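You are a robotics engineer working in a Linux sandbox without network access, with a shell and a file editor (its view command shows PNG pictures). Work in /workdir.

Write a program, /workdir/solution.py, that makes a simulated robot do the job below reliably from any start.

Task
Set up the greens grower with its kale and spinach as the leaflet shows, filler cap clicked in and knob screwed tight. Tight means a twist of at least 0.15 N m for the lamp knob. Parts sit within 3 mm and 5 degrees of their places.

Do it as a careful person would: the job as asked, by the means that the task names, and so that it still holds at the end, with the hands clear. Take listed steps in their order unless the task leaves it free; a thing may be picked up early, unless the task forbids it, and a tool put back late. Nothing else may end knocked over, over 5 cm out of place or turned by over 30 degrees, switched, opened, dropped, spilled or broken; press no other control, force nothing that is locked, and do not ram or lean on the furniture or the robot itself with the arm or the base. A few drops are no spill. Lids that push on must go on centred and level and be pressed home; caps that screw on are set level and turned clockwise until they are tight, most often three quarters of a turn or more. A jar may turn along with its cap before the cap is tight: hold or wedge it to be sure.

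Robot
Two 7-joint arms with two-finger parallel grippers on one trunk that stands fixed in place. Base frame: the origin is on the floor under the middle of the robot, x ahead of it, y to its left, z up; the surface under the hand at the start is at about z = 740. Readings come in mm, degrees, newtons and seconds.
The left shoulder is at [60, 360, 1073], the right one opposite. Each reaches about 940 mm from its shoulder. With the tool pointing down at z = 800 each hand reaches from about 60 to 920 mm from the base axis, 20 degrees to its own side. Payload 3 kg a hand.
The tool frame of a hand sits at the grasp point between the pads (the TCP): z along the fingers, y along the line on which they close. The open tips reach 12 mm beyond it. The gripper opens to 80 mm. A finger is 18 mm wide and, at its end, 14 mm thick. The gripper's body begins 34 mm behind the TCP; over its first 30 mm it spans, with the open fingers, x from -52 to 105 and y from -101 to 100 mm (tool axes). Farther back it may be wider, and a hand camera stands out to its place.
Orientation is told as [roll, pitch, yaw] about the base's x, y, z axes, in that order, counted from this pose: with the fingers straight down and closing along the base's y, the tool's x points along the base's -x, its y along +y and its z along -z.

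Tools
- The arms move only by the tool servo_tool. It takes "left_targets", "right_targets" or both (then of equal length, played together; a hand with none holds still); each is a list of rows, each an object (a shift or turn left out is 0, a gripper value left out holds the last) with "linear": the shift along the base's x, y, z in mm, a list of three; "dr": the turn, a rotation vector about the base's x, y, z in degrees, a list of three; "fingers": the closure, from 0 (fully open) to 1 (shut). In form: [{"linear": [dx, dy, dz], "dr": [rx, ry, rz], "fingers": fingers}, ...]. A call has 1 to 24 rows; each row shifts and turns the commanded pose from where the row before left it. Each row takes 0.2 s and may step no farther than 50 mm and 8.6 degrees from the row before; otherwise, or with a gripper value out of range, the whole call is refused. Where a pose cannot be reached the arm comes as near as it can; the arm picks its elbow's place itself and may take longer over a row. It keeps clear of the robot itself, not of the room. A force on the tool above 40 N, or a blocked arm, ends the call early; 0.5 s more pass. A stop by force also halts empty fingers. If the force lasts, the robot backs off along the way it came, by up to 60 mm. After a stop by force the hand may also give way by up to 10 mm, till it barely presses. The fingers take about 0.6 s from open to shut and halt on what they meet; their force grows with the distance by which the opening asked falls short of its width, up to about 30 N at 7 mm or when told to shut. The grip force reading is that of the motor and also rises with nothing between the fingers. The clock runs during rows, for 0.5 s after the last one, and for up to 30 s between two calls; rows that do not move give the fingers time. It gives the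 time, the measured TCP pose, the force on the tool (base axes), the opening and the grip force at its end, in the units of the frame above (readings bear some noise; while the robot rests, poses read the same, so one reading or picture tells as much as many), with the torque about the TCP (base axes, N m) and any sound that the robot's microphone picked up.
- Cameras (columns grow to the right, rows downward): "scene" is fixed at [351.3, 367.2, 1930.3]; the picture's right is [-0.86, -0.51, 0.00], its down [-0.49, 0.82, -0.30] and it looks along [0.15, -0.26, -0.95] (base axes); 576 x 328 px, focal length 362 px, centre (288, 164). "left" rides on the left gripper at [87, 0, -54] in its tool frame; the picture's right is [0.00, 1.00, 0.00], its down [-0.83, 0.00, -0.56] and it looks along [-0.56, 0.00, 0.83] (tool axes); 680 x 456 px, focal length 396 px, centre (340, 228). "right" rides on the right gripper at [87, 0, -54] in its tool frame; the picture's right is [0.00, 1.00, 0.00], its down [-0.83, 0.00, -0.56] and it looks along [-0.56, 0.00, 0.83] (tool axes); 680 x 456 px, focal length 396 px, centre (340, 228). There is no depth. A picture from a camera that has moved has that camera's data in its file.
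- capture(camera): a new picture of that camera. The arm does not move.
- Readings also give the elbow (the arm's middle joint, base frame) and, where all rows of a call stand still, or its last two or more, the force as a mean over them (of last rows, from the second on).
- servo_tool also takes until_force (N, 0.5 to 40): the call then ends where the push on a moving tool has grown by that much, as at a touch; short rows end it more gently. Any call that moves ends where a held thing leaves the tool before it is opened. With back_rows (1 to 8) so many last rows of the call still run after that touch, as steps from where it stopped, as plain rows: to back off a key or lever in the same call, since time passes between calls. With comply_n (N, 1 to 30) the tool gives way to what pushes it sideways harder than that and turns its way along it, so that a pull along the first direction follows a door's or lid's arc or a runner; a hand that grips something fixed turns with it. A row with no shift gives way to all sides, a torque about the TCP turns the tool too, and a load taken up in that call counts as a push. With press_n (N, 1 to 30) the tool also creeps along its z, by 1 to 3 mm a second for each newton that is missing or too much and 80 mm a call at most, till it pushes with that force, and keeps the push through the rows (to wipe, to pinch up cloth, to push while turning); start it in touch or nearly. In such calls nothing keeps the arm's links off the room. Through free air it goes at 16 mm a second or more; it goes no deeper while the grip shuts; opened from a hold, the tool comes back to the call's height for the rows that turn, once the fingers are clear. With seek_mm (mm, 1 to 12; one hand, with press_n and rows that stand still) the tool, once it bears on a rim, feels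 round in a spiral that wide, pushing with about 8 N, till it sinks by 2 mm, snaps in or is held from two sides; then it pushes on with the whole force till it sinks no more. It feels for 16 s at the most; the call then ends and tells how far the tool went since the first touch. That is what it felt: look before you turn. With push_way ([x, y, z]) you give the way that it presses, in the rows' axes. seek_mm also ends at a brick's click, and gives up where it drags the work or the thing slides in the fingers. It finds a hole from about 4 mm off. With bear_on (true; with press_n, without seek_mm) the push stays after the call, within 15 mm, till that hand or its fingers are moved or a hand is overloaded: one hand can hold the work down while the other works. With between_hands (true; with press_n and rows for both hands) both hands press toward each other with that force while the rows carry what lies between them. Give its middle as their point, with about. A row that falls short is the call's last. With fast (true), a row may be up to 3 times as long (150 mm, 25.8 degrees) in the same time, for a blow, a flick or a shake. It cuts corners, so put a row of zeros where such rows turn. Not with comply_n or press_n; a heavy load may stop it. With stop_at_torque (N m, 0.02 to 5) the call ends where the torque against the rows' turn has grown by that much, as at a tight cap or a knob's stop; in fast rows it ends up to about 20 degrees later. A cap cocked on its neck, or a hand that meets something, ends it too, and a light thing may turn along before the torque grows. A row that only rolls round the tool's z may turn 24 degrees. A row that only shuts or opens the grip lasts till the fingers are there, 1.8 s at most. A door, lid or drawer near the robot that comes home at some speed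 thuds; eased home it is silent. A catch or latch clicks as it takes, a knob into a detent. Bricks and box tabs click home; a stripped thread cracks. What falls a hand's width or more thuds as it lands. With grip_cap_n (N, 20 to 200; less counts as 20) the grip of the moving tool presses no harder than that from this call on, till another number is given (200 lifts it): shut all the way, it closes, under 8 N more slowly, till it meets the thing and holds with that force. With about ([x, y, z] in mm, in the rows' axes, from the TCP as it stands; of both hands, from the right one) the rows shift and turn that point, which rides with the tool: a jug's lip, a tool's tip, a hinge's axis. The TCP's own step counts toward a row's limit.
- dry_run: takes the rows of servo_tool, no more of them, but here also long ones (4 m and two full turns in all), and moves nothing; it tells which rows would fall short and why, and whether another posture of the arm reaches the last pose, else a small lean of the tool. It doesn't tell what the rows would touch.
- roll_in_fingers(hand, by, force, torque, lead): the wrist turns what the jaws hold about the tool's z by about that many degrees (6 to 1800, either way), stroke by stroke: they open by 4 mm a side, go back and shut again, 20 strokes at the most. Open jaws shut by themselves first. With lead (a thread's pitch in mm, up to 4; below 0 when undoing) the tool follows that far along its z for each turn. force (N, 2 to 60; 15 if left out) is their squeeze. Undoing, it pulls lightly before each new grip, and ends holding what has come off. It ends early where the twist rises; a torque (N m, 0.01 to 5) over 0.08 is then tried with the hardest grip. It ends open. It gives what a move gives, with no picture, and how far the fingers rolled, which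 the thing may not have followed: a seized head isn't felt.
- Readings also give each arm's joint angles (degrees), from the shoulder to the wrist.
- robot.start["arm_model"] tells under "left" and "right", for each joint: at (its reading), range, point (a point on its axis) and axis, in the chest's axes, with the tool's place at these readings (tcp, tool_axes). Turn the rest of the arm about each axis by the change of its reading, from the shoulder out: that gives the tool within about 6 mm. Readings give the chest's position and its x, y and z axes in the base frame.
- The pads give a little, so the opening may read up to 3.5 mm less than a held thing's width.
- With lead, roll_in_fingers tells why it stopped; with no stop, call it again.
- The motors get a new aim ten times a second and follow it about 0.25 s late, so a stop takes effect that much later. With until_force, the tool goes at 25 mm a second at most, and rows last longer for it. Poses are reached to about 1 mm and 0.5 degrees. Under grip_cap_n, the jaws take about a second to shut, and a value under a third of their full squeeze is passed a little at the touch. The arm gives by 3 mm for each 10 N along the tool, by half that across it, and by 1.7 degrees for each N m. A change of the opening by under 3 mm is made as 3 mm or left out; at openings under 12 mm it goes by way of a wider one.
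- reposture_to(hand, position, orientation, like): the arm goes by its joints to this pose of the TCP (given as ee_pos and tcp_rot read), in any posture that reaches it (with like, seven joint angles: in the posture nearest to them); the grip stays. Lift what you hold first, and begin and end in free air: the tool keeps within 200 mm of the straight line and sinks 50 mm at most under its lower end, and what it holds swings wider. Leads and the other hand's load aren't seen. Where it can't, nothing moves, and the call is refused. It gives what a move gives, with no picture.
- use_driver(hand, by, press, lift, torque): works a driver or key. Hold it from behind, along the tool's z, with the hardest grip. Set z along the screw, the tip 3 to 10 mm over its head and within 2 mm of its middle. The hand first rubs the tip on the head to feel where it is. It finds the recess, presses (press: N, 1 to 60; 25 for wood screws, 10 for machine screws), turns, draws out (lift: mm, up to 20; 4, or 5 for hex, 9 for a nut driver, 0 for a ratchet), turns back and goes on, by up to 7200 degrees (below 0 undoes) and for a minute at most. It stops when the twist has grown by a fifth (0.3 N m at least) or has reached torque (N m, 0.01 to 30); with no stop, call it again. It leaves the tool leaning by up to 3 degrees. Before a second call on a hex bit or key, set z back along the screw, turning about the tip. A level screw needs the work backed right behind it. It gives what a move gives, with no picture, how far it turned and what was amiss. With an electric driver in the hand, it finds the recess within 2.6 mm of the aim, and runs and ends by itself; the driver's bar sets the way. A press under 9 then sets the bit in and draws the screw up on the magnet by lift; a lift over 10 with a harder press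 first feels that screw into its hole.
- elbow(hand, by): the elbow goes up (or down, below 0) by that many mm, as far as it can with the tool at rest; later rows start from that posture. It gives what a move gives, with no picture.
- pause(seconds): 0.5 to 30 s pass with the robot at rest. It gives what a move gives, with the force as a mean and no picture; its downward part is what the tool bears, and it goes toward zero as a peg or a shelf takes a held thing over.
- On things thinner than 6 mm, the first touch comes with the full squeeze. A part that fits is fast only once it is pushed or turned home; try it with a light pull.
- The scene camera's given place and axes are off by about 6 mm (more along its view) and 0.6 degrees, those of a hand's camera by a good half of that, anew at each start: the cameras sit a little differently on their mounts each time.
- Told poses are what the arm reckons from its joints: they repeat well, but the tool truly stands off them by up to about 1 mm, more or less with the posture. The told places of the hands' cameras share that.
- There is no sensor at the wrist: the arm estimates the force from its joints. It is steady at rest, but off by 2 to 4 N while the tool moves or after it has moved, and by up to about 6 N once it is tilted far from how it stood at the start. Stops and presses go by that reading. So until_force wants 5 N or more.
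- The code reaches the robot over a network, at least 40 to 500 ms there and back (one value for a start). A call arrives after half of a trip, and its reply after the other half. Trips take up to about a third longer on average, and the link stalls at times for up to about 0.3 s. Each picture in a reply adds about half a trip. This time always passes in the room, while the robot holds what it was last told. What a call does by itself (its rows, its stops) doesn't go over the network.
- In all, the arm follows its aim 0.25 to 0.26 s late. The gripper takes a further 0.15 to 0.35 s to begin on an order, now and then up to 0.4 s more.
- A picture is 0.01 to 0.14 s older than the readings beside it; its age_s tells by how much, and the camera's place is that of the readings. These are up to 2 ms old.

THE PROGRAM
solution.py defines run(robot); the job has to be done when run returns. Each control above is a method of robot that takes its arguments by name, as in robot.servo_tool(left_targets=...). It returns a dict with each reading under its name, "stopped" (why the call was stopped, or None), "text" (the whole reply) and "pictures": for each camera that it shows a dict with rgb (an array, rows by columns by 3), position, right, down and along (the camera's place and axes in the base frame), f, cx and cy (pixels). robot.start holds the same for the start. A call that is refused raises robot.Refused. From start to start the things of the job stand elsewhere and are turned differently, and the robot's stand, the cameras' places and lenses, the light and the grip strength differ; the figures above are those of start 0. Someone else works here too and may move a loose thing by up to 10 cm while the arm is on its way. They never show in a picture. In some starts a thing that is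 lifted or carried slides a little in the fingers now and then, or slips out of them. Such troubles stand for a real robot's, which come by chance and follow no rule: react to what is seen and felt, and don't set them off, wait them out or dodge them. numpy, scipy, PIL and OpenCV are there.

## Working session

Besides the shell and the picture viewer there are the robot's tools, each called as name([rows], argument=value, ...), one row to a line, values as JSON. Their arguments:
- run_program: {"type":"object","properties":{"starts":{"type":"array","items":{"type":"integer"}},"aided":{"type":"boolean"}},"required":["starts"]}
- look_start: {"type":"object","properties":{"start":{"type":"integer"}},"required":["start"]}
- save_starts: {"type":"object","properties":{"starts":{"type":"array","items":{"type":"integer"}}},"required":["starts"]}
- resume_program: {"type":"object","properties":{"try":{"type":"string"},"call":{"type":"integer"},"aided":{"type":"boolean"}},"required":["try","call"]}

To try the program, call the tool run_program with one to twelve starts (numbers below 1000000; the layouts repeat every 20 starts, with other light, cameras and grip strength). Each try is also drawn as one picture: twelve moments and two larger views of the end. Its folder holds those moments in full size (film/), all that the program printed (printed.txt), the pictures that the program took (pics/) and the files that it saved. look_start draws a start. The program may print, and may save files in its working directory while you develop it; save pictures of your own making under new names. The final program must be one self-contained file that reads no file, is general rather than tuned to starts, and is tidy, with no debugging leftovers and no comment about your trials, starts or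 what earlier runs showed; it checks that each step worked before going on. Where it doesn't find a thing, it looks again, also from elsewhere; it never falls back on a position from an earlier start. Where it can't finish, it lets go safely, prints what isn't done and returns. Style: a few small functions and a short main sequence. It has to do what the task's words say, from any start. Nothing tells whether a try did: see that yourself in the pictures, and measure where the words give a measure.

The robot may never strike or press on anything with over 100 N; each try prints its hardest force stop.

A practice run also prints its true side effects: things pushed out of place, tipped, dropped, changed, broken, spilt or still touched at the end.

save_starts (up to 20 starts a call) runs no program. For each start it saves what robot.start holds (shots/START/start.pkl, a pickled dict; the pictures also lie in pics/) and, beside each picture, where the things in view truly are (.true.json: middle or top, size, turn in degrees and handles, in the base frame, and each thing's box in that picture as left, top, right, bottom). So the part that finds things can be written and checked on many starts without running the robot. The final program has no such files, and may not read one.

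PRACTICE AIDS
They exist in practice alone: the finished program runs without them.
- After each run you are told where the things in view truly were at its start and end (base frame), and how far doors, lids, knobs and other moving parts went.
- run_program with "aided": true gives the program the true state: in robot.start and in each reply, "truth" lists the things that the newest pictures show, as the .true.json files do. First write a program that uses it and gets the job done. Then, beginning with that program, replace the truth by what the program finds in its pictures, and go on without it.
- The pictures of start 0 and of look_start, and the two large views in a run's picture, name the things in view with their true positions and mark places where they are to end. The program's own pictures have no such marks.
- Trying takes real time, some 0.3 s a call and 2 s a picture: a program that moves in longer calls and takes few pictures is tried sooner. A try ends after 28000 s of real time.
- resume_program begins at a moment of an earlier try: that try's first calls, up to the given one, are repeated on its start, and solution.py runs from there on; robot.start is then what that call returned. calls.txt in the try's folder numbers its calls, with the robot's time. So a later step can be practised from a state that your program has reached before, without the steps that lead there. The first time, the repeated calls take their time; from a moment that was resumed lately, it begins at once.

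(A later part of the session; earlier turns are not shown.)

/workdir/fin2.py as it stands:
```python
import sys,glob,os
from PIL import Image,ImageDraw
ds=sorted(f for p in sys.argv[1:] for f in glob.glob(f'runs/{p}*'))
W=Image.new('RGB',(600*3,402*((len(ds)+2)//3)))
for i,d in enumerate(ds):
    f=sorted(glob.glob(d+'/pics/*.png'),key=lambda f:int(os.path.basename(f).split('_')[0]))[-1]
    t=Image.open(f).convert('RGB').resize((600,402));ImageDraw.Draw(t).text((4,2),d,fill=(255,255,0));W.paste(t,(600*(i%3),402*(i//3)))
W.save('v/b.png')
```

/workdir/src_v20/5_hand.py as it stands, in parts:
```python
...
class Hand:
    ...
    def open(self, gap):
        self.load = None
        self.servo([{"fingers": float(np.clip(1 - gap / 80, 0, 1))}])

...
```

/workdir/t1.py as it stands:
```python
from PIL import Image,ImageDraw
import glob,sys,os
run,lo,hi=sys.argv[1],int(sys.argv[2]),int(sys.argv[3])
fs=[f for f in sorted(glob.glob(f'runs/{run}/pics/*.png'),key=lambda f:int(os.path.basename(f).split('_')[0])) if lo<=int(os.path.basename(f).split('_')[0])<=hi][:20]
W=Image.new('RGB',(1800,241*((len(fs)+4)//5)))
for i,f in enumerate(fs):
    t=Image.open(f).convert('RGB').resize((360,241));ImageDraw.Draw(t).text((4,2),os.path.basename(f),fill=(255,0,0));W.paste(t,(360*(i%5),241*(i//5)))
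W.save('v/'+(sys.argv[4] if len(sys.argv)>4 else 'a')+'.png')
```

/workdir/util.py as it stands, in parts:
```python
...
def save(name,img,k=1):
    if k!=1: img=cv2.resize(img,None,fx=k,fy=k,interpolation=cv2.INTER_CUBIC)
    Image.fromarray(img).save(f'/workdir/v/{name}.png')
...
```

run_program(starts=[173,174,175,176,177,178])

```text
start 173: the program ran to its end; ended at 878 s after 465 calls; force stops 0; side effects: none; picture: runs/058_start173/film.png
truly, at the start (base frame, mm): grower tank middle [639.0, -3.0, 775.0], turned 164.0 degrees; water pump middle [722.0, -192.0, 771.0], turned 38.0 degrees; planting deck middle [668.0, 296.0, 765.0], turned -85.0 degrees; net basket middle [493.0, -182.0, 774.0], turned -90.0 degrees; kale plug middle [593.0, -293.0, 773.0], turned 87.0 degrees; clear dome middle [641.0, -182.0, 767.0], turned -90.0 degrees; net basket middle [493.0, -254.0, 774.0], turned -90.0 degrees; kale plug middle [568.0, -238.0, 773.0], turned 179.0 degrees; clear dome middle [641.0, -254.0, 767.0], turned -90.0 degrees; net basket middle [493.0, -326.0, 774.0], turned -90.0 degrees; spinach plug middle [757.0, -464.0, 751.0], turned 18.0 degrees; clear dome middle [641.0, -326.0, 767.0], turned -90.0 degrees; net basket middle [352.0, -197.0, 766.0], turned 57.0 degrees; spinach plug middle [544.0, -283.0, 773.0], turned 132.0 degrees; clear dome middle [647.0, -443.0, 766.0], turned -39.0 degrees; water gauge middle [713.0, -398.0, 784.0], turned -90.0 degrees
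truly, at the end (base frame, mm): grower tank middle [639.0, -3.0, 775.0], turned 164.0 degrees; planting deck middle [644.0, 15.0, 820.0], turned 164.0 degrees; clear dome middle [610.0, 6.0, 837.0], turned -46.0 degrees; net basket middle [668.0, -10.0, 801.0], turned -76.0 degrees; kale plug middle [669.0, -11.0, 804.0], turned -166.0 degrees; clear dome middle [726.0, -27.0, 837.0], turned -109.0 degrees; net basket middle [610.0, 6.0, 801.0], turned -76.0 degrees; spinach plug middle [552.0, 22.0, 804.0], turned 78.0 degrees; clear dome middle [668.0, -10.0, 837.0], turned -68.0 degrees; net basket middle [553.0, 22.0, 801.0], turned 71.0 degrees; spinach plug middle [610.0, 5.0, 804.0], turned 149.0 degrees; clear dome middle [553.0, 22.0, 837.0], turned 63.0 degrees; water gauge middle [731.0, 24.0, 795.0], turned -25.0 degrees; lamp post middle [623.0, -59.0, 863.0], turned -16.0 degrees; lamp hood middle [634.0, -22.0, 941.0], turned 162.0 degrees; filler cap middle [577.0, 68.0, 818.0], turned -19.0 degrees

start 174: the program ran to its end; ended at 1639 s after 744 calls; force stops 0; side effects: none; picture: runs/058_start174/film.png
truly, at the start (base frame, mm): grower tank middle [607.0, 4.0, 775.0], turned -177.0 degrees; water pump middle [724.0, -182.0, 771.0], turned 125.0 degrees; planting deck middle [673.0, 299.0, 765.0], turned -88.0 degrees; net basket middle [493.0, -182.0, 774.0], turned -90.0 degrees; kale plug middle [585.0, -270.0, 773.0], turned 179.0 degrees; clear dome middle [641.0, -182.0, 767.0], turned -90.0 degrees; net basket middle [493.0, -254.0, 774.0], turned -90.0 degrees; kale plug middle [552.0, -171.0, 773.0], turned -94.0 degrees; clear dome middle [642.0, -266.0, 767.0], turned 9.0 degrees; net basket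 middle [577.0, -340.0, 774.0], turned 156.0 degrees; spinach plug middle [567.0, -398.0, 773.0], turned -90.0 degrees; clear dome middle [641.0, -326.0, 767.0], turned -90.0 degrees; net basket middle [340.0, -245.0, 766.0], turned 0.0 degrees; spinach plug middle [553.0, -227.0, 773.0], turned -169.0 degrees; clear dome middle [514.0, -416.0, 767.0], turned -14.0 degrees; water gauge middle [713.0, -398.0, 784.0], turned -90.0 degrees
truly, at the end (base frame, mm): grower tank middle [607.0, 4.0, 775.0], turned -177.0 degrees; planting deck middle [607.0, 22.0, 820.0], turned -177.0 degrees; net basket middle [637.0, 6.0, 801.0], turned -87.0 degrees; clear dome middle [518.0, -1.0, 837.0], turned 78.0 degrees; net basket middle [577.0, 2.0, 801.0], turned -57.0 degrees; kale plug middle [637.0, 5.0, 804.0], turned -112.0 degrees; clear dome middle [697.0, 9.0, 837.0], turned -19.0 degrees; net basket middle [698.0, 9.0, 801.0], turned 168.0 degrees; spinach plug middle [576.0, 2.0, 804.0], turned -47.0 degrees; clear dome middle [637.0, 6.0, 837.0], turned -107.0 degrees; net basket middle [518.0, -1.0, 801.0], turned 24.0 degrees; spinach plug middle [518.0, -1.0, 804.0], turned -147.0 degrees; clear dome middle [576.0, 2.0, 837.0], turned 39.0 degrees; lamp post middle [611.0, -54.0, 863.0], turned 3.0 degrees; lamp hood middle [610.0, -15.0, 941.0], turned -179.0 degrees; filler cap middle [525.0, 51.0, 818.0], turned -18.0 degrees
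Trying the dome again, as the dome is not where it was.
Trying the dome again, as the dome slipped out.
Trying the dome again, as the dome is not where it was.
Trying the dome again, as the dome is not where it was.
Trying the dome again, as the arm finds no way.
Trying the dome again, as the dome slipped out.
Trying the dome again, as no dome is in sight.
Trying the dome again, as the dome is not where it was.
Trying the dome again, as no dome is in sight.

start 175: the program ran to its end; ended at 1042 s after 502 calls; force stops 0; side effects: none; picture: runs/058_start175/film.png
truly, at the start (base frame, mm): grower tank middle [683.0, 110.0, 775.0], turned 91.0 degrees; water pump middle [752.0, -75.0, 771.0], turned 24.0 degrees; planting deck middle [721.0, 472.0, 765.0], turned -82.0 degrees; net basket middle [543.0, -82.0, 774.0], turned -90.0 degrees; kale plug middle [617.0, -226.0, 773.0], turned -90.0 degrees; clear dome middle [691.0, -82.0, 767.0], turned -90.0 degrees; net basket middle [543.0, -154.0, 774.0], turned -90.0 degrees; kale plug middle [617.0, -82.0, 773.0], turned -90.0 degrees; clear dome middle [691.0, -154.0, 767.0], turned -90.0 degrees; net basket middle [543.0, -226.0, 774.0], turned -90.0 degrees; spinach plug middle [563.0, -300.0, 773.0], turned 99.0 degrees; clear dome middle [691.0, -226.0, 767.0], turned -90.0 degrees; net basket middle [415.0, -235.0, 766.0], turned -46.0 degrees; spinach plug middle [604.0, -146.0, 773.0], turned -157.0 degrees; clear dome middle [691.0, -298.0, 767.0], turned -90.0 degrees; water gauge middle [763.0, -298.0, 784.0], turned -90.0 degrees
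truly, at the end (base frame, mm): grower tank middle [543.0, 111.0, 775.0], turned 91.0 degrees; planting deck middle [561.0, 111.0, 820.0], turned 91.0 degrees; net basket middle [544.0, 80.0, 801.0], turned -66.0 degrees; kale plug middle [543.0, 80.0, 804.0], turned -49.0 degrees; clear dome middle [543.0, 80.0, 837.0], turned -46.0 degrees; net basket middle [544.0, 20.0, 801.0], turned -80.0 degrees; kale plug middle [544.0, 20.0, 804.0], turned -89.0 degrees; clear dome middle [544.0, 20.0, 837.0], turned -59.0 degrees; net basket middle [543.0, 140.0, 801.0], turned -50.0 degrees; spinach plug middle [543.0, 140.0, 804.0], turned -129.0 degrees; clear dome middle [543.0, 140.0, 837.0], turned -20.0 degrees; lamp post middle [485.0, 110.0, 863.0], turned -89.0 degrees; lamp hood middle [524.0, 108.0, 941.0], turned 87.0 degrees; lamp knob middle [487.0, 110.0, 964.0], turned -59.0 degrees; slate blue board middle [637.0, 460.0, 749.0], turned -82.0 degrees
Trying the dome again, as the dome slipped out.

start 176: the program ran to its end; ended at 904 s after 474 calls; force stops 0; side effects: none; picture: runs/058_start176/film.png
truly, at the start (base frame, mm): grower tank middle [605.0, 210.0, 775.0], turned -90.0 degrees; water pump middle [707.0, 31.0, 771.0], turned -60.0 degrees; planting deck middle [679.0, 539.0, 765.0], turned -85.0 degrees; net basket middle [480.0, 22.0, 774.0], turned 37.0 degrees; kale plug middle [574.0, -170.0, 773.0], turned 146.0 degrees; clear dome middle [641.0, 18.0, 767.0], turned -90.0 degrees; net basket middle [482.0, -55.0, 774.0], turned -44.0 degrees; kale plug middle [581.0, 42.0, 773.0], turned -60.0 degrees; clear dome middle [641.0, -54.0, 767.0], turned -90.0 degrees; net basket middle [509.0, -167.0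, 774.0], turned 115.0 degrees; spinach plug middle [782.0, -141.0, 751.0], turned -113.0 degrees; clear dome middle [641.0, -126.0, 767.0], turned -90.0 degrees; net basket middle [374.0, -91.0, 766.0], turned 77.0 degrees; spinach plug middle [563.0, -21.0, 773.0], turned 10.0 degrees; clear dome middle [641.0, -198.0, 767.0], turned -90.0 degrees; water gauge middle [713.0, -198.0, 784.0], turned -90.0 degrees
truly, at the end (base frame, mm): grower tank middle [476.0, 210.0, 775.0], turned -80.0 degrees; planting deck middle [458.0, 207.0, 820.0], turned -80.0 degrees; clear dome middle [460.0, 299.0, 837.0], turned -68.0 degrees; net basket middle [481.0, 181.0, 801.0], turned -22.0 degrees; kale plug middle [471.0, 239.0, 804.0], turned -38.0 degrees; clear dome middle [471.0, 240.0, 837.0], turned -70.0 degrees; net basket middle [470.0, 240.0, 801.0], turned 155.0 degrees; spinach plug middle [492.0, 121.0, 804.0], turned -71.0 degrees; clear dome middle [492.0, 121.0, 837.0], turned -41.0 degrees; spinach plug middle [481.0, 182.0, 804.0], turned 41.0 degrees; clear dome middle [481.0, 181.0, 837.0], turned -71.0 degrees; lamp post middle [533.0, 219.0, 863.0], turned -170.0 degrees; lamp hood middle [494.0, 213.0, 941.0], turned -82.0 degrees; filler cap middle [439.0, 123.0, 818.0], turned -99.0 degrees; lamp knob middle [531.0, 218.0, 964.0], turned -161.0 degrees; slate blue board middle [594.0, 531.0, 749.0], turned -85.0 degrees
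Trying the pump again, as the pump is not where it was.

start 177: the program ran to its end; ended at 1196 s after 526 calls; force stops 0; side effects: none; picture: runs/058_start177/film.png
truly, at the start (base frame, mm): grower tank middle [667.0, 109.0, 775.0], turned 172.0 degrees; water pump middle [763.0, -82.0, 771.0], turned -90.0 degrees; planting deck middle [717.0, 423.0, 765.0], turned -94.0 degrees; net basket middle [543.0, -82.0, 774.0], turned -90.0 degrees; kale plug middle [639.0, -197.0, 773.0], turned 121.0 degrees; clear dome middle [674.0, -64.0, 767.0], turned -8.0 degrees; net basket middle [527.0, -162.0, 774.0], turned 16.0 degrees; kale plug middle [774.0, -24.0, 765.0], turned 100.0 degrees; clear dome middle [691.0, -154.0, 767.0], turned -90.0 degrees; net basket middle [543.0, -226.0, 774.0], turned -90.0 degrees; spinach plug middle [799.0, -369.0, 751.0], turned -8.0 degrees; clear dome middle [691.0, -226.0, 767.0], turned -90.0 degrees; spinach plug middle [599.0, -140.0, 773.0], turned 83.0 degrees; clear dome middle [588.0, -311.0, 767.0], turned -173.0 degrees; water gauge middle [763.0, -298.0, 784.0], turned -90.0 degrees; lamp post middle [504.0, 438.0, 763.0], turned 52.0 degrees
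truly, at the end (base frame, mm): grower tank middle [593.0, 60.0, 775.0], turned 172.0 degrees; planting deck middle [596.0, 78.0, 820.0], turned 172.0 degrees; kale plug middle [682.0, 47.0, 804.0], turned 140.0 degrees; clear dome middle [503.0, 74.0, 837.0], turned -85.0 degrees; net basket middle [624.0, 56.0, 801.0], turned 28.0 degrees; kale plug middle [623.0, 55.0, 804.0], turned 107.0 degrees; clear dome middle [623.0, 56.0, 837.0], turned -97.0 degrees; net basket middle [564.0, 65.0, 801.0], turned -78.0 degrees; spinach plug middle [504.0, 74.0, 804.0], turned 16.0 degrees; clear dome middle [563.0, 65.0, 837.0], turned -33.0 degrees; net basket middle [504.0, 73.0, 801.0], turned -27.0 degrees; spinach plug middle [564.0, 64.0, 804.0], turned 90.0 degrees; clear dome middle [682.0, 47.0, 837.0], turned -152.0 degrees; lamp post middle [585.0, 2.0, 863.0], turned 82.0 degrees; lamp hood middle [591.0, 41.0, 941.0], turned 171.0 degrees; filler cap middle [522.0, 122.0, 818.0], turned -39.0 degrees
Trying the post again, as a dome has left its place.

start 178: the program ran to its end; ended at 941 s after 443 calls; force stops 0; side effects: none; picture: runs/058_start178/film.png
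truly, at the start (base frame, mm): grower tank middle [602.0, 106.0, 775.0], turned 162.0 degrees; water pump middle [689.0, -85.0, 771.0], turned 55.0 degrees; planting deck middle [671.0, 400.0, 765.0], turned -89.0 degrees; net basket middle [493.0, -82.0, 774.0], turned -90.0 degrees; kale plug middle [547.0, -238.0, 773.0], turned -102.0 degrees; clear dome middle [617.0, -79.0, 767.0], turned 180.0 degrees; net basket middle [493.0, -154.0, 774.0], turned -90.0 degrees; kale plug middle [567.0, -82.0, 773.0], turned -90.0 degrees; clear dome middle [641.0, -154.0, 767.0], turned -90.0 degrees; net basket middle [471.0, -213.0, 774.0], turned -7.0 degrees; spinach plug middle [567.0, -298.0, 773.0], turned -90.0 degrees; clear dome middle [641.0, -226.0, 767.0], turned -90.0 degrees; net basket middle [379.0, -209.0, 766.0], turned -141.0 degrees; spinach plug middle [580.0, -154.0, 773.0], turned 112.0 degrees; clear dome middle [641.0, -298.0, 767.0], turned -90.0 degrees; water gauge middle [713.0, -298.0, 784.0], turned -90.0 degrees
truly, at the end (base frame, mm): grower tank middle [575.0, 87.0, 775.0], turned 162.0 degrees; planting deck middle [581.0, 105.0, 820.0], turned 162.0 degrees; kale plug middle [603.0, 78.0, 804.0], turned -71.0 degrees; clear dome middle [661.0, 60.0, 837.0], turned 149.0 degrees; net basket middle [604.0, 79.0, 801.0], turned -98.0 degrees; kale plug middle [660.0, 59.0, 804.0], turned -77.0 degrees; clear dome middle [604.0, 79.0, 837.0], turned -170.0 degrees; net basket middle [547.0, 98.0, 801.0], turned 15.0 degrees; spinach plug middle [489.0, 116.0, 804.0], turned -59.0 degrees; clear dome middle [490.0, 116.0, 837.0], turned -79.0 degrees; net basket middle [490.0, 117.0, 801.0], turned -151.0 degrees; spinach plug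 middle [547.0, 98.0, 804.0], turned 143.0 degrees; clear dome middle [547.0, 98.0, 837.0], turned -110.0 degrees; water gauge middle [668.0, 111.0, 795.0], turned -38.0 degrees; lamp post middle [557.0, 32.0, 863.0], turned 72.0 degrees; lamp hood middle [571.0, 68.0, 941.0], turned 161.0 degrees
```

```bash
cd /workdir && python3 fin2.py 058_start && for r in 058_start174 058_start177; do ls runs/$r/pics | grep png | sort -n | sed 's/_left.png/L/;s/_right.png/R/' | awk '$1+0>270' | tr '\n' ' '; echo; done
```

```text
272R 274R 276R 278R 281R 283R 285R 289R 299R 301R 303R 305R 307R 310R 312R 314R 318R 326R 328R 333R 338R 346R 348R 353R 358R 366R 368R 373R 378R 393R 395R 397R 402R 406R 408R 410R 412R 414R 417R 419R 421R 425R 429R 431R 433R 435R 438R 440R 442R 444R 448R 468R 470R 472R 475R 477R 479R 481R 483R 487R 498R 500R 502R 504R 506R 508R 510R 512R 517R 531R 533R 535R 537R 540R 542R 544R 546R 548R 550R 552R 556R 561R 563R 565R 567R 569R 571R 573R 575R 577R 579R 582R 584R 586R 588R 590R 592R 594R 598L 600L 603L 605L 607L 610R 612R 614R 618L 620L 622L 624L 626L 628L 631R 634R 636R 638R 640R 642R 644R 646R 648R 650R 652R 657R 667L 676R 678R 682R 689R 691R 696R 702R 709R 711R 717R 721L 723L 727L 737R 739R 750L 752L 754L 756L 760L 767L 769L 774L 780R 787R 789R 799R 
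272R 278R 285R 287R 292R 298R 308L 311L 320R 322R 327R 334R 336R 341R 347R 354R 356R 361R 367R 374R 376R 381R 386R 394R 396R 401R 406R 414R 416R 421R 426R 433R 436R 442R 446L 448L 452R 455R 457R 459R 461R 463R 465R 468R 472R 479R 481R 486R 490L 493L 497L 513R 524L 526L 528L 530L 534L 541L 543L 549L 555R 562R 564R 574R 
```

View /workdir/v/b.png

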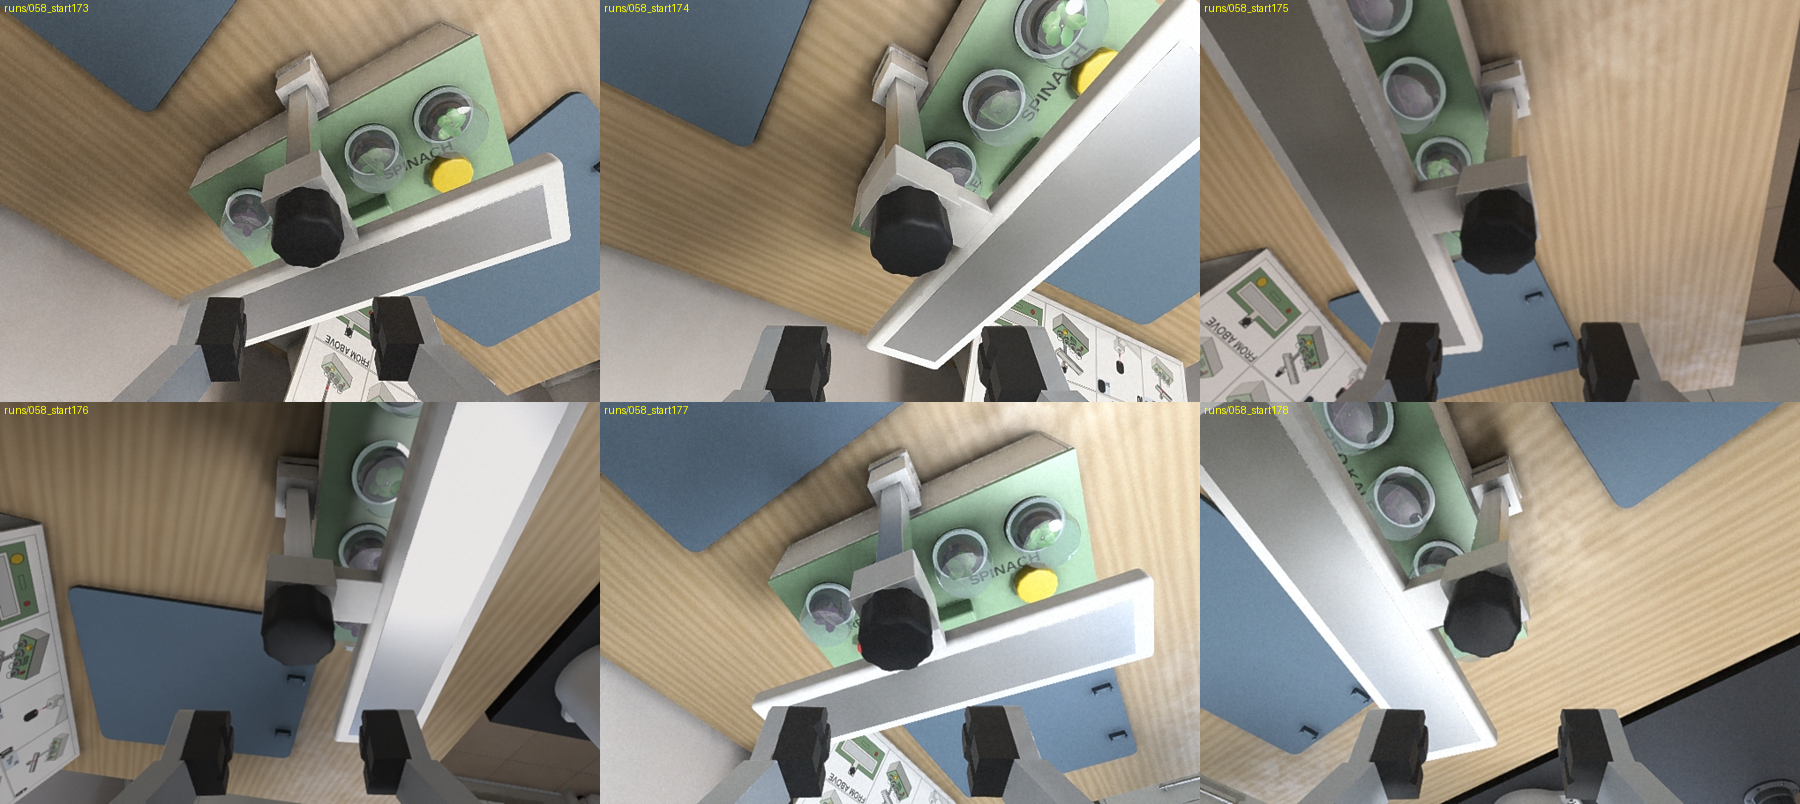

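```bash
cd /workdir && python3 t1.py 058_start177 394 486 a && cat > t4.py <<'E'
from PIL import Image,ImageDraw
import glob
ns=[378,393,402,406,421,425,444,448,468,487,498,512,517,531,552,556,598,652,657,682]
W=Image.new('RGB',(1800,241*4))
for i,n in enumerate(ns):
    f=glob.glob(f'runs/058_start174/pics/{n:03d}_*.png')[0]
    t=Image.open(f).convert('RGB').resize((360,241));ImageDraw.Draw(t).text((4,2),str(n),fill=(255,0,0));W.paste(t,(360*(i%5),241*(i//5)))
W.save('v/b.png')
E
python3 t4.py
```

```text
(no output)
```

View /workdir/v/a.png

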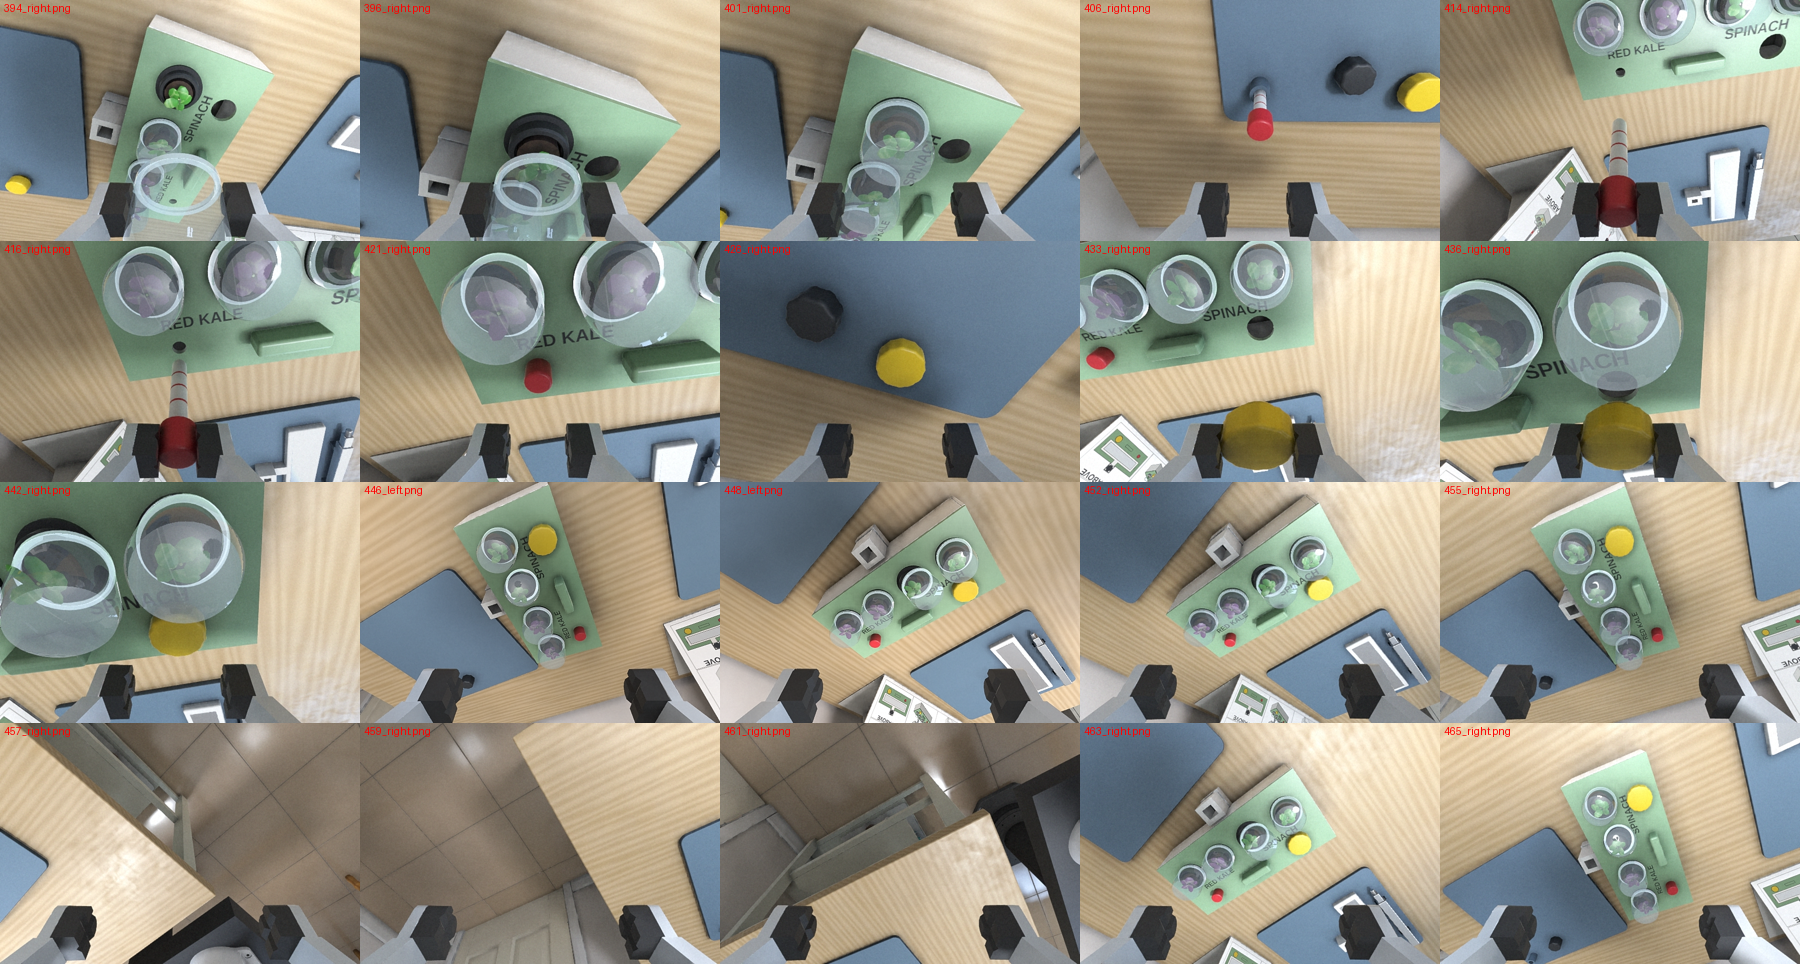

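View /workdir/v/b.png

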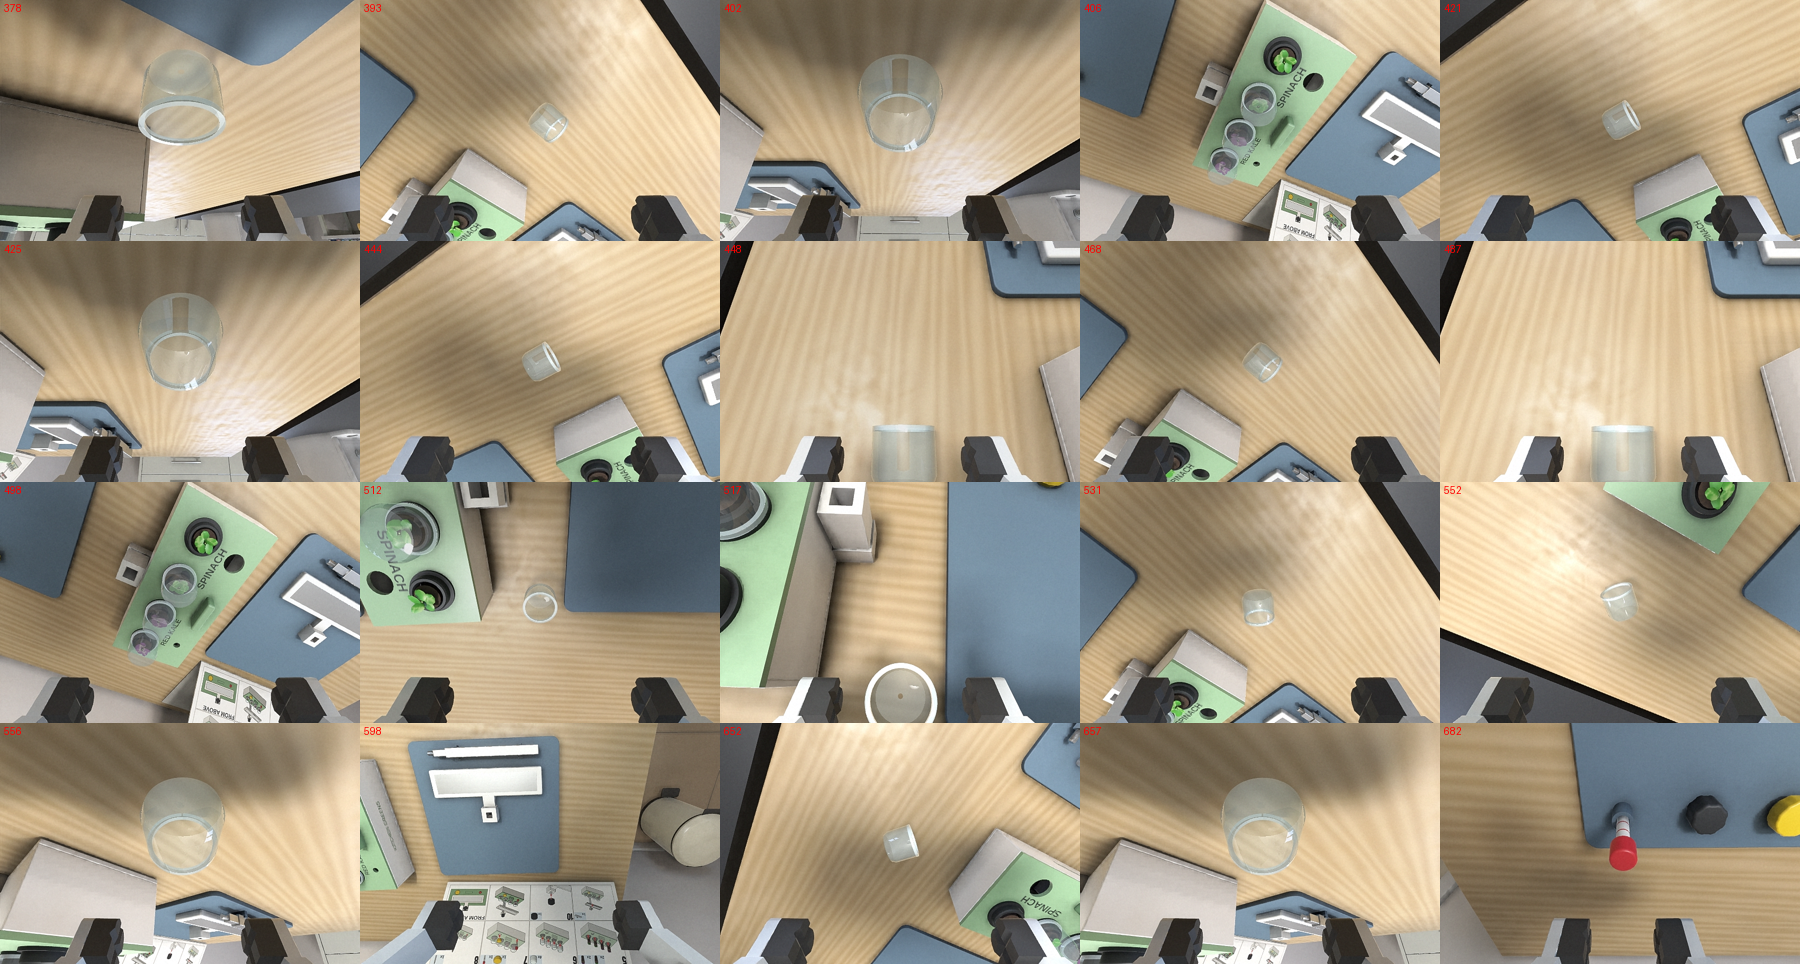

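```bash
cd /workdir && ls -la solution.py && wc -l solution.py && python3 -m py_compile solution.py && echo compiled && diff -rq src src_v20 && echo "src == src_v20"; grep -nE "open\(|np\.load|np\.save|imwrite|imread|pickle|truth|\.save\(|import os|import sys" solution.py; echo "--- imports"; grep -nE "^(import|from) " solution.py; echo "--- mentions of trials"; grep -niE "#.*(start [0-9]|trial|debug|earlier run|todo)" solution.py; echo "--- runs"; ls -dt runs/* tries/* 2>/dev/null | head -15; ls
```

```text
-rw-r--r-- 1 agent agent 86915 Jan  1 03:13 solution.py
1904 solution.py
compiled
src == src_v20
1082:    def open(self, gap):
1136:        hand.open(80)
1440:    hand.open(hand.width + SLACK)
1449:    hand.open(hand.width + SLACK)
--- imports
5:import contextlib
6:import copy
7:import functools
8:import itertools
9:import re
10:from collections import Counter
11:from dataclasses import dataclass, field
13:import cv2
14:import numpy as np
15:from scipy.spatial import ConvexHull
16:from scipy.spatial.transform import Rotation
--- mentions of trials
--- runs
runs/058_start174
runs/058_start177
runs/058_start175
runs/058_start173
runs/058_start178
runs/058_start176
runs/057_start168
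runs/057_start166
runs/057_start172
runs/057_start167
runs/057_start171
runs/057_start170
runs/056_start163
runs/055_start157
runs/055_start159
__pycache__
a1.py
a2.py
a3.py
a4.py
a5.py
a6.py
allprint.txt
b1.py
b10.py
b11.py
b12.py
b2.py
b3.py
b4.py
b5.py
b6.py
b7.py
b8.py
b9.py
build.sh
c1.py
c2.py
c3.py
c4.py
c5.py
cache
cal1.pkl
cal1.py
col.py
d1.py
d2.py
d3.py
d4.py
d5.py
d6.py
d7.py
d8.py
dev.py
dv.py
e1.py
e2.py
e3.py
ed.py
exp1.py
exp2.py
explib.py
fin.py
fin2.py
final_v18.py
final_v19.py
geo.py
lab.py
lay.txt
lf.py
lg.sh
m1.py
m10.py
m2.py
m3.py
m4.py
m5.py
m6.py
m7.py
m8.py
m9.py
mem.py
o1.txt
o2.txt
ov.py
pics
ps.py
ps1.txt
q1.py
q2.py
q3.py
q4.py
q5.py
q6.py
r1.py
r2.py
r3.py
r4.py
r5.py
r6.py
r7.py
r8.py
r9.py
reg.py
reg2.py
reg3.py
resume.sh
runs
shots
sm.sh
sol_v16.py
solution.py
src
src_v13
src_v14
src_v15
src_v16
src_v17
src_v18
src_v19
src_v20
start0
t1.py
t2.py
t3.py
t4.py
t5.py
t6.py
util.py
v
```

```bash
cd /workdir && tail -n 110 solution.py
```

```text
        shares = [colour_share(part, views, colour, face) for colour in ("soil", "leaf", "purple")]
        good = sum(shares) > 0.4
    else:
        fit([part], views, (2, 2, 2, 3, 3, 3), scene.things, reaches=(10, 7, 5, 3, 2))
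        off, askew = length((part.pose - due)[:3, 3]), tilt(inv(due) @ part.pose)
        good = part.support > max(0.5, 1.05 - colour_share(part, views)) and max(off - 3.5, askew - 5) < seat.sags
    if good:
        scene.grower.append(Thing(seat.shape, part.pose if seat.sags else due, seat=seat))
    return good


def check_domes(scene, views):
    """Strikes off the domes that no longer sit in their places; tells whether all still do."""
    domes = [t for t in scene.grower if t.shape is DOME and not scene.fitted(LAMP)]
    sitting = 0
    for dome in domes:
        scene.strike_off(dome)
        sitting += seated(scene, dome.seat, views)
    return sitting == len(domes)


def install(hand, seat):
    """Fits one part and looks that it sits right."""
    scene = hand.scene
    if seat.shape in (DECK, POST, LAMP):
        views = find_grower(hand)
        see_fitted(scene, scene.fitted(TANK), views)
        if not check_domes(scene, views):
            raise Mishap("a dome has left its place")
    way = choose(hand, seat)
    pick(hand, way)
    insert(hand, seat, way)
    if not (tilt(hand.aim) > 150 and seated(scene, seat, [hand.look()]) or seated(scene, seat, find_grower(hand))):
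        raise Mishap(f"the {seat.name} is not seen in its place")


def recover(hand, seat):
    """After a mishap: puts back what is held, and looks what is where now."""
    scene, spot = hand.scene, hand.pose[:3, 3] * [1, 1, 0] + UP * (TABLE + 30)
    for holder in (hand, hand.other):
        if holder.load:
            lay_down(holder, holder.source, holder)
    views = find_grower(hand) + views_around(hand, spot, 3, 340, 8)
    if seat.shape in missing(hand) and not seat.grips:
        seated(scene, seat, views)
    check_domes(scene, views)
    for thing in list(scene.loose):
        if not borne_out(thing, views, scene.things):
            scene.strike_off(thing)
    take_stock(hand, views, 0)
    if not scene.fitted(POST):
        bring_near(hand if hand.side == "left" else hand.other)


def to_do(scene):
    return [seat for seat in STEPS if not any(thing.seat is seat for thing in scene.grower)]


def assemble(left, right):
    """Takes the leaflet's steps in their order, and tries again after a mishap."""
    setbacks, troubled = Counter(), False
    while to_do(left.scene):
        seat = to_do(left.scene)[0]
        hand = left if seat.shape in KIT["left"] else right
        try:
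            (recover if troubled else install)(hand, seat)
            troubled = False
        except Mishap as mishap:
            setbacks[seat] += 1
            troubled = True
            if setbacks[seat] > 9:
                raise
            if setbacks[seat] > 1:
                hand.shunned.append((hand.aim, 100))
            print(f"Trying the {seat.name} again, as {mishap}.")


def prepare(left, right):
    scene, left_views = left.scene, survey_left(left)
    large = list(scene.loose)
    scene.loose += find(KIT["right"], scene.past_leaflet(left_views), zone_around(scene.base.middle, 300), scene.things)
    bring_near(left)
    scene.loose = large
    take_stock(right, survey_right(right), 1)
    take_stock(left, left_views, 1)


def withdraw(hand):
    """Lays down what the hand still holds and takes the hand away."""
    for _ in range(3):
        try:
            if hand.load:
                put_down(hand, hand.source)
            hand.park()
            return
        except Mishap as mishap:
            print(f"The {hand.side} hand is not yet withdrawn, as {mishap}.")


def run(robot):
    scene = Scene()
    left, right = Hand(robot, "left", scene), Hand(robot, "right", scene)
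    left.other, right.other = right, left
    try:
        prepare(left, right)
        assemble(left, right)
    except Mishap as mishap:
        print(f"Stopped, as {mishap}. Not fitted: {', '.join(seat.name for seat in to_do(scene))}.")
    withdraw(right)
    withdraw(left)
```

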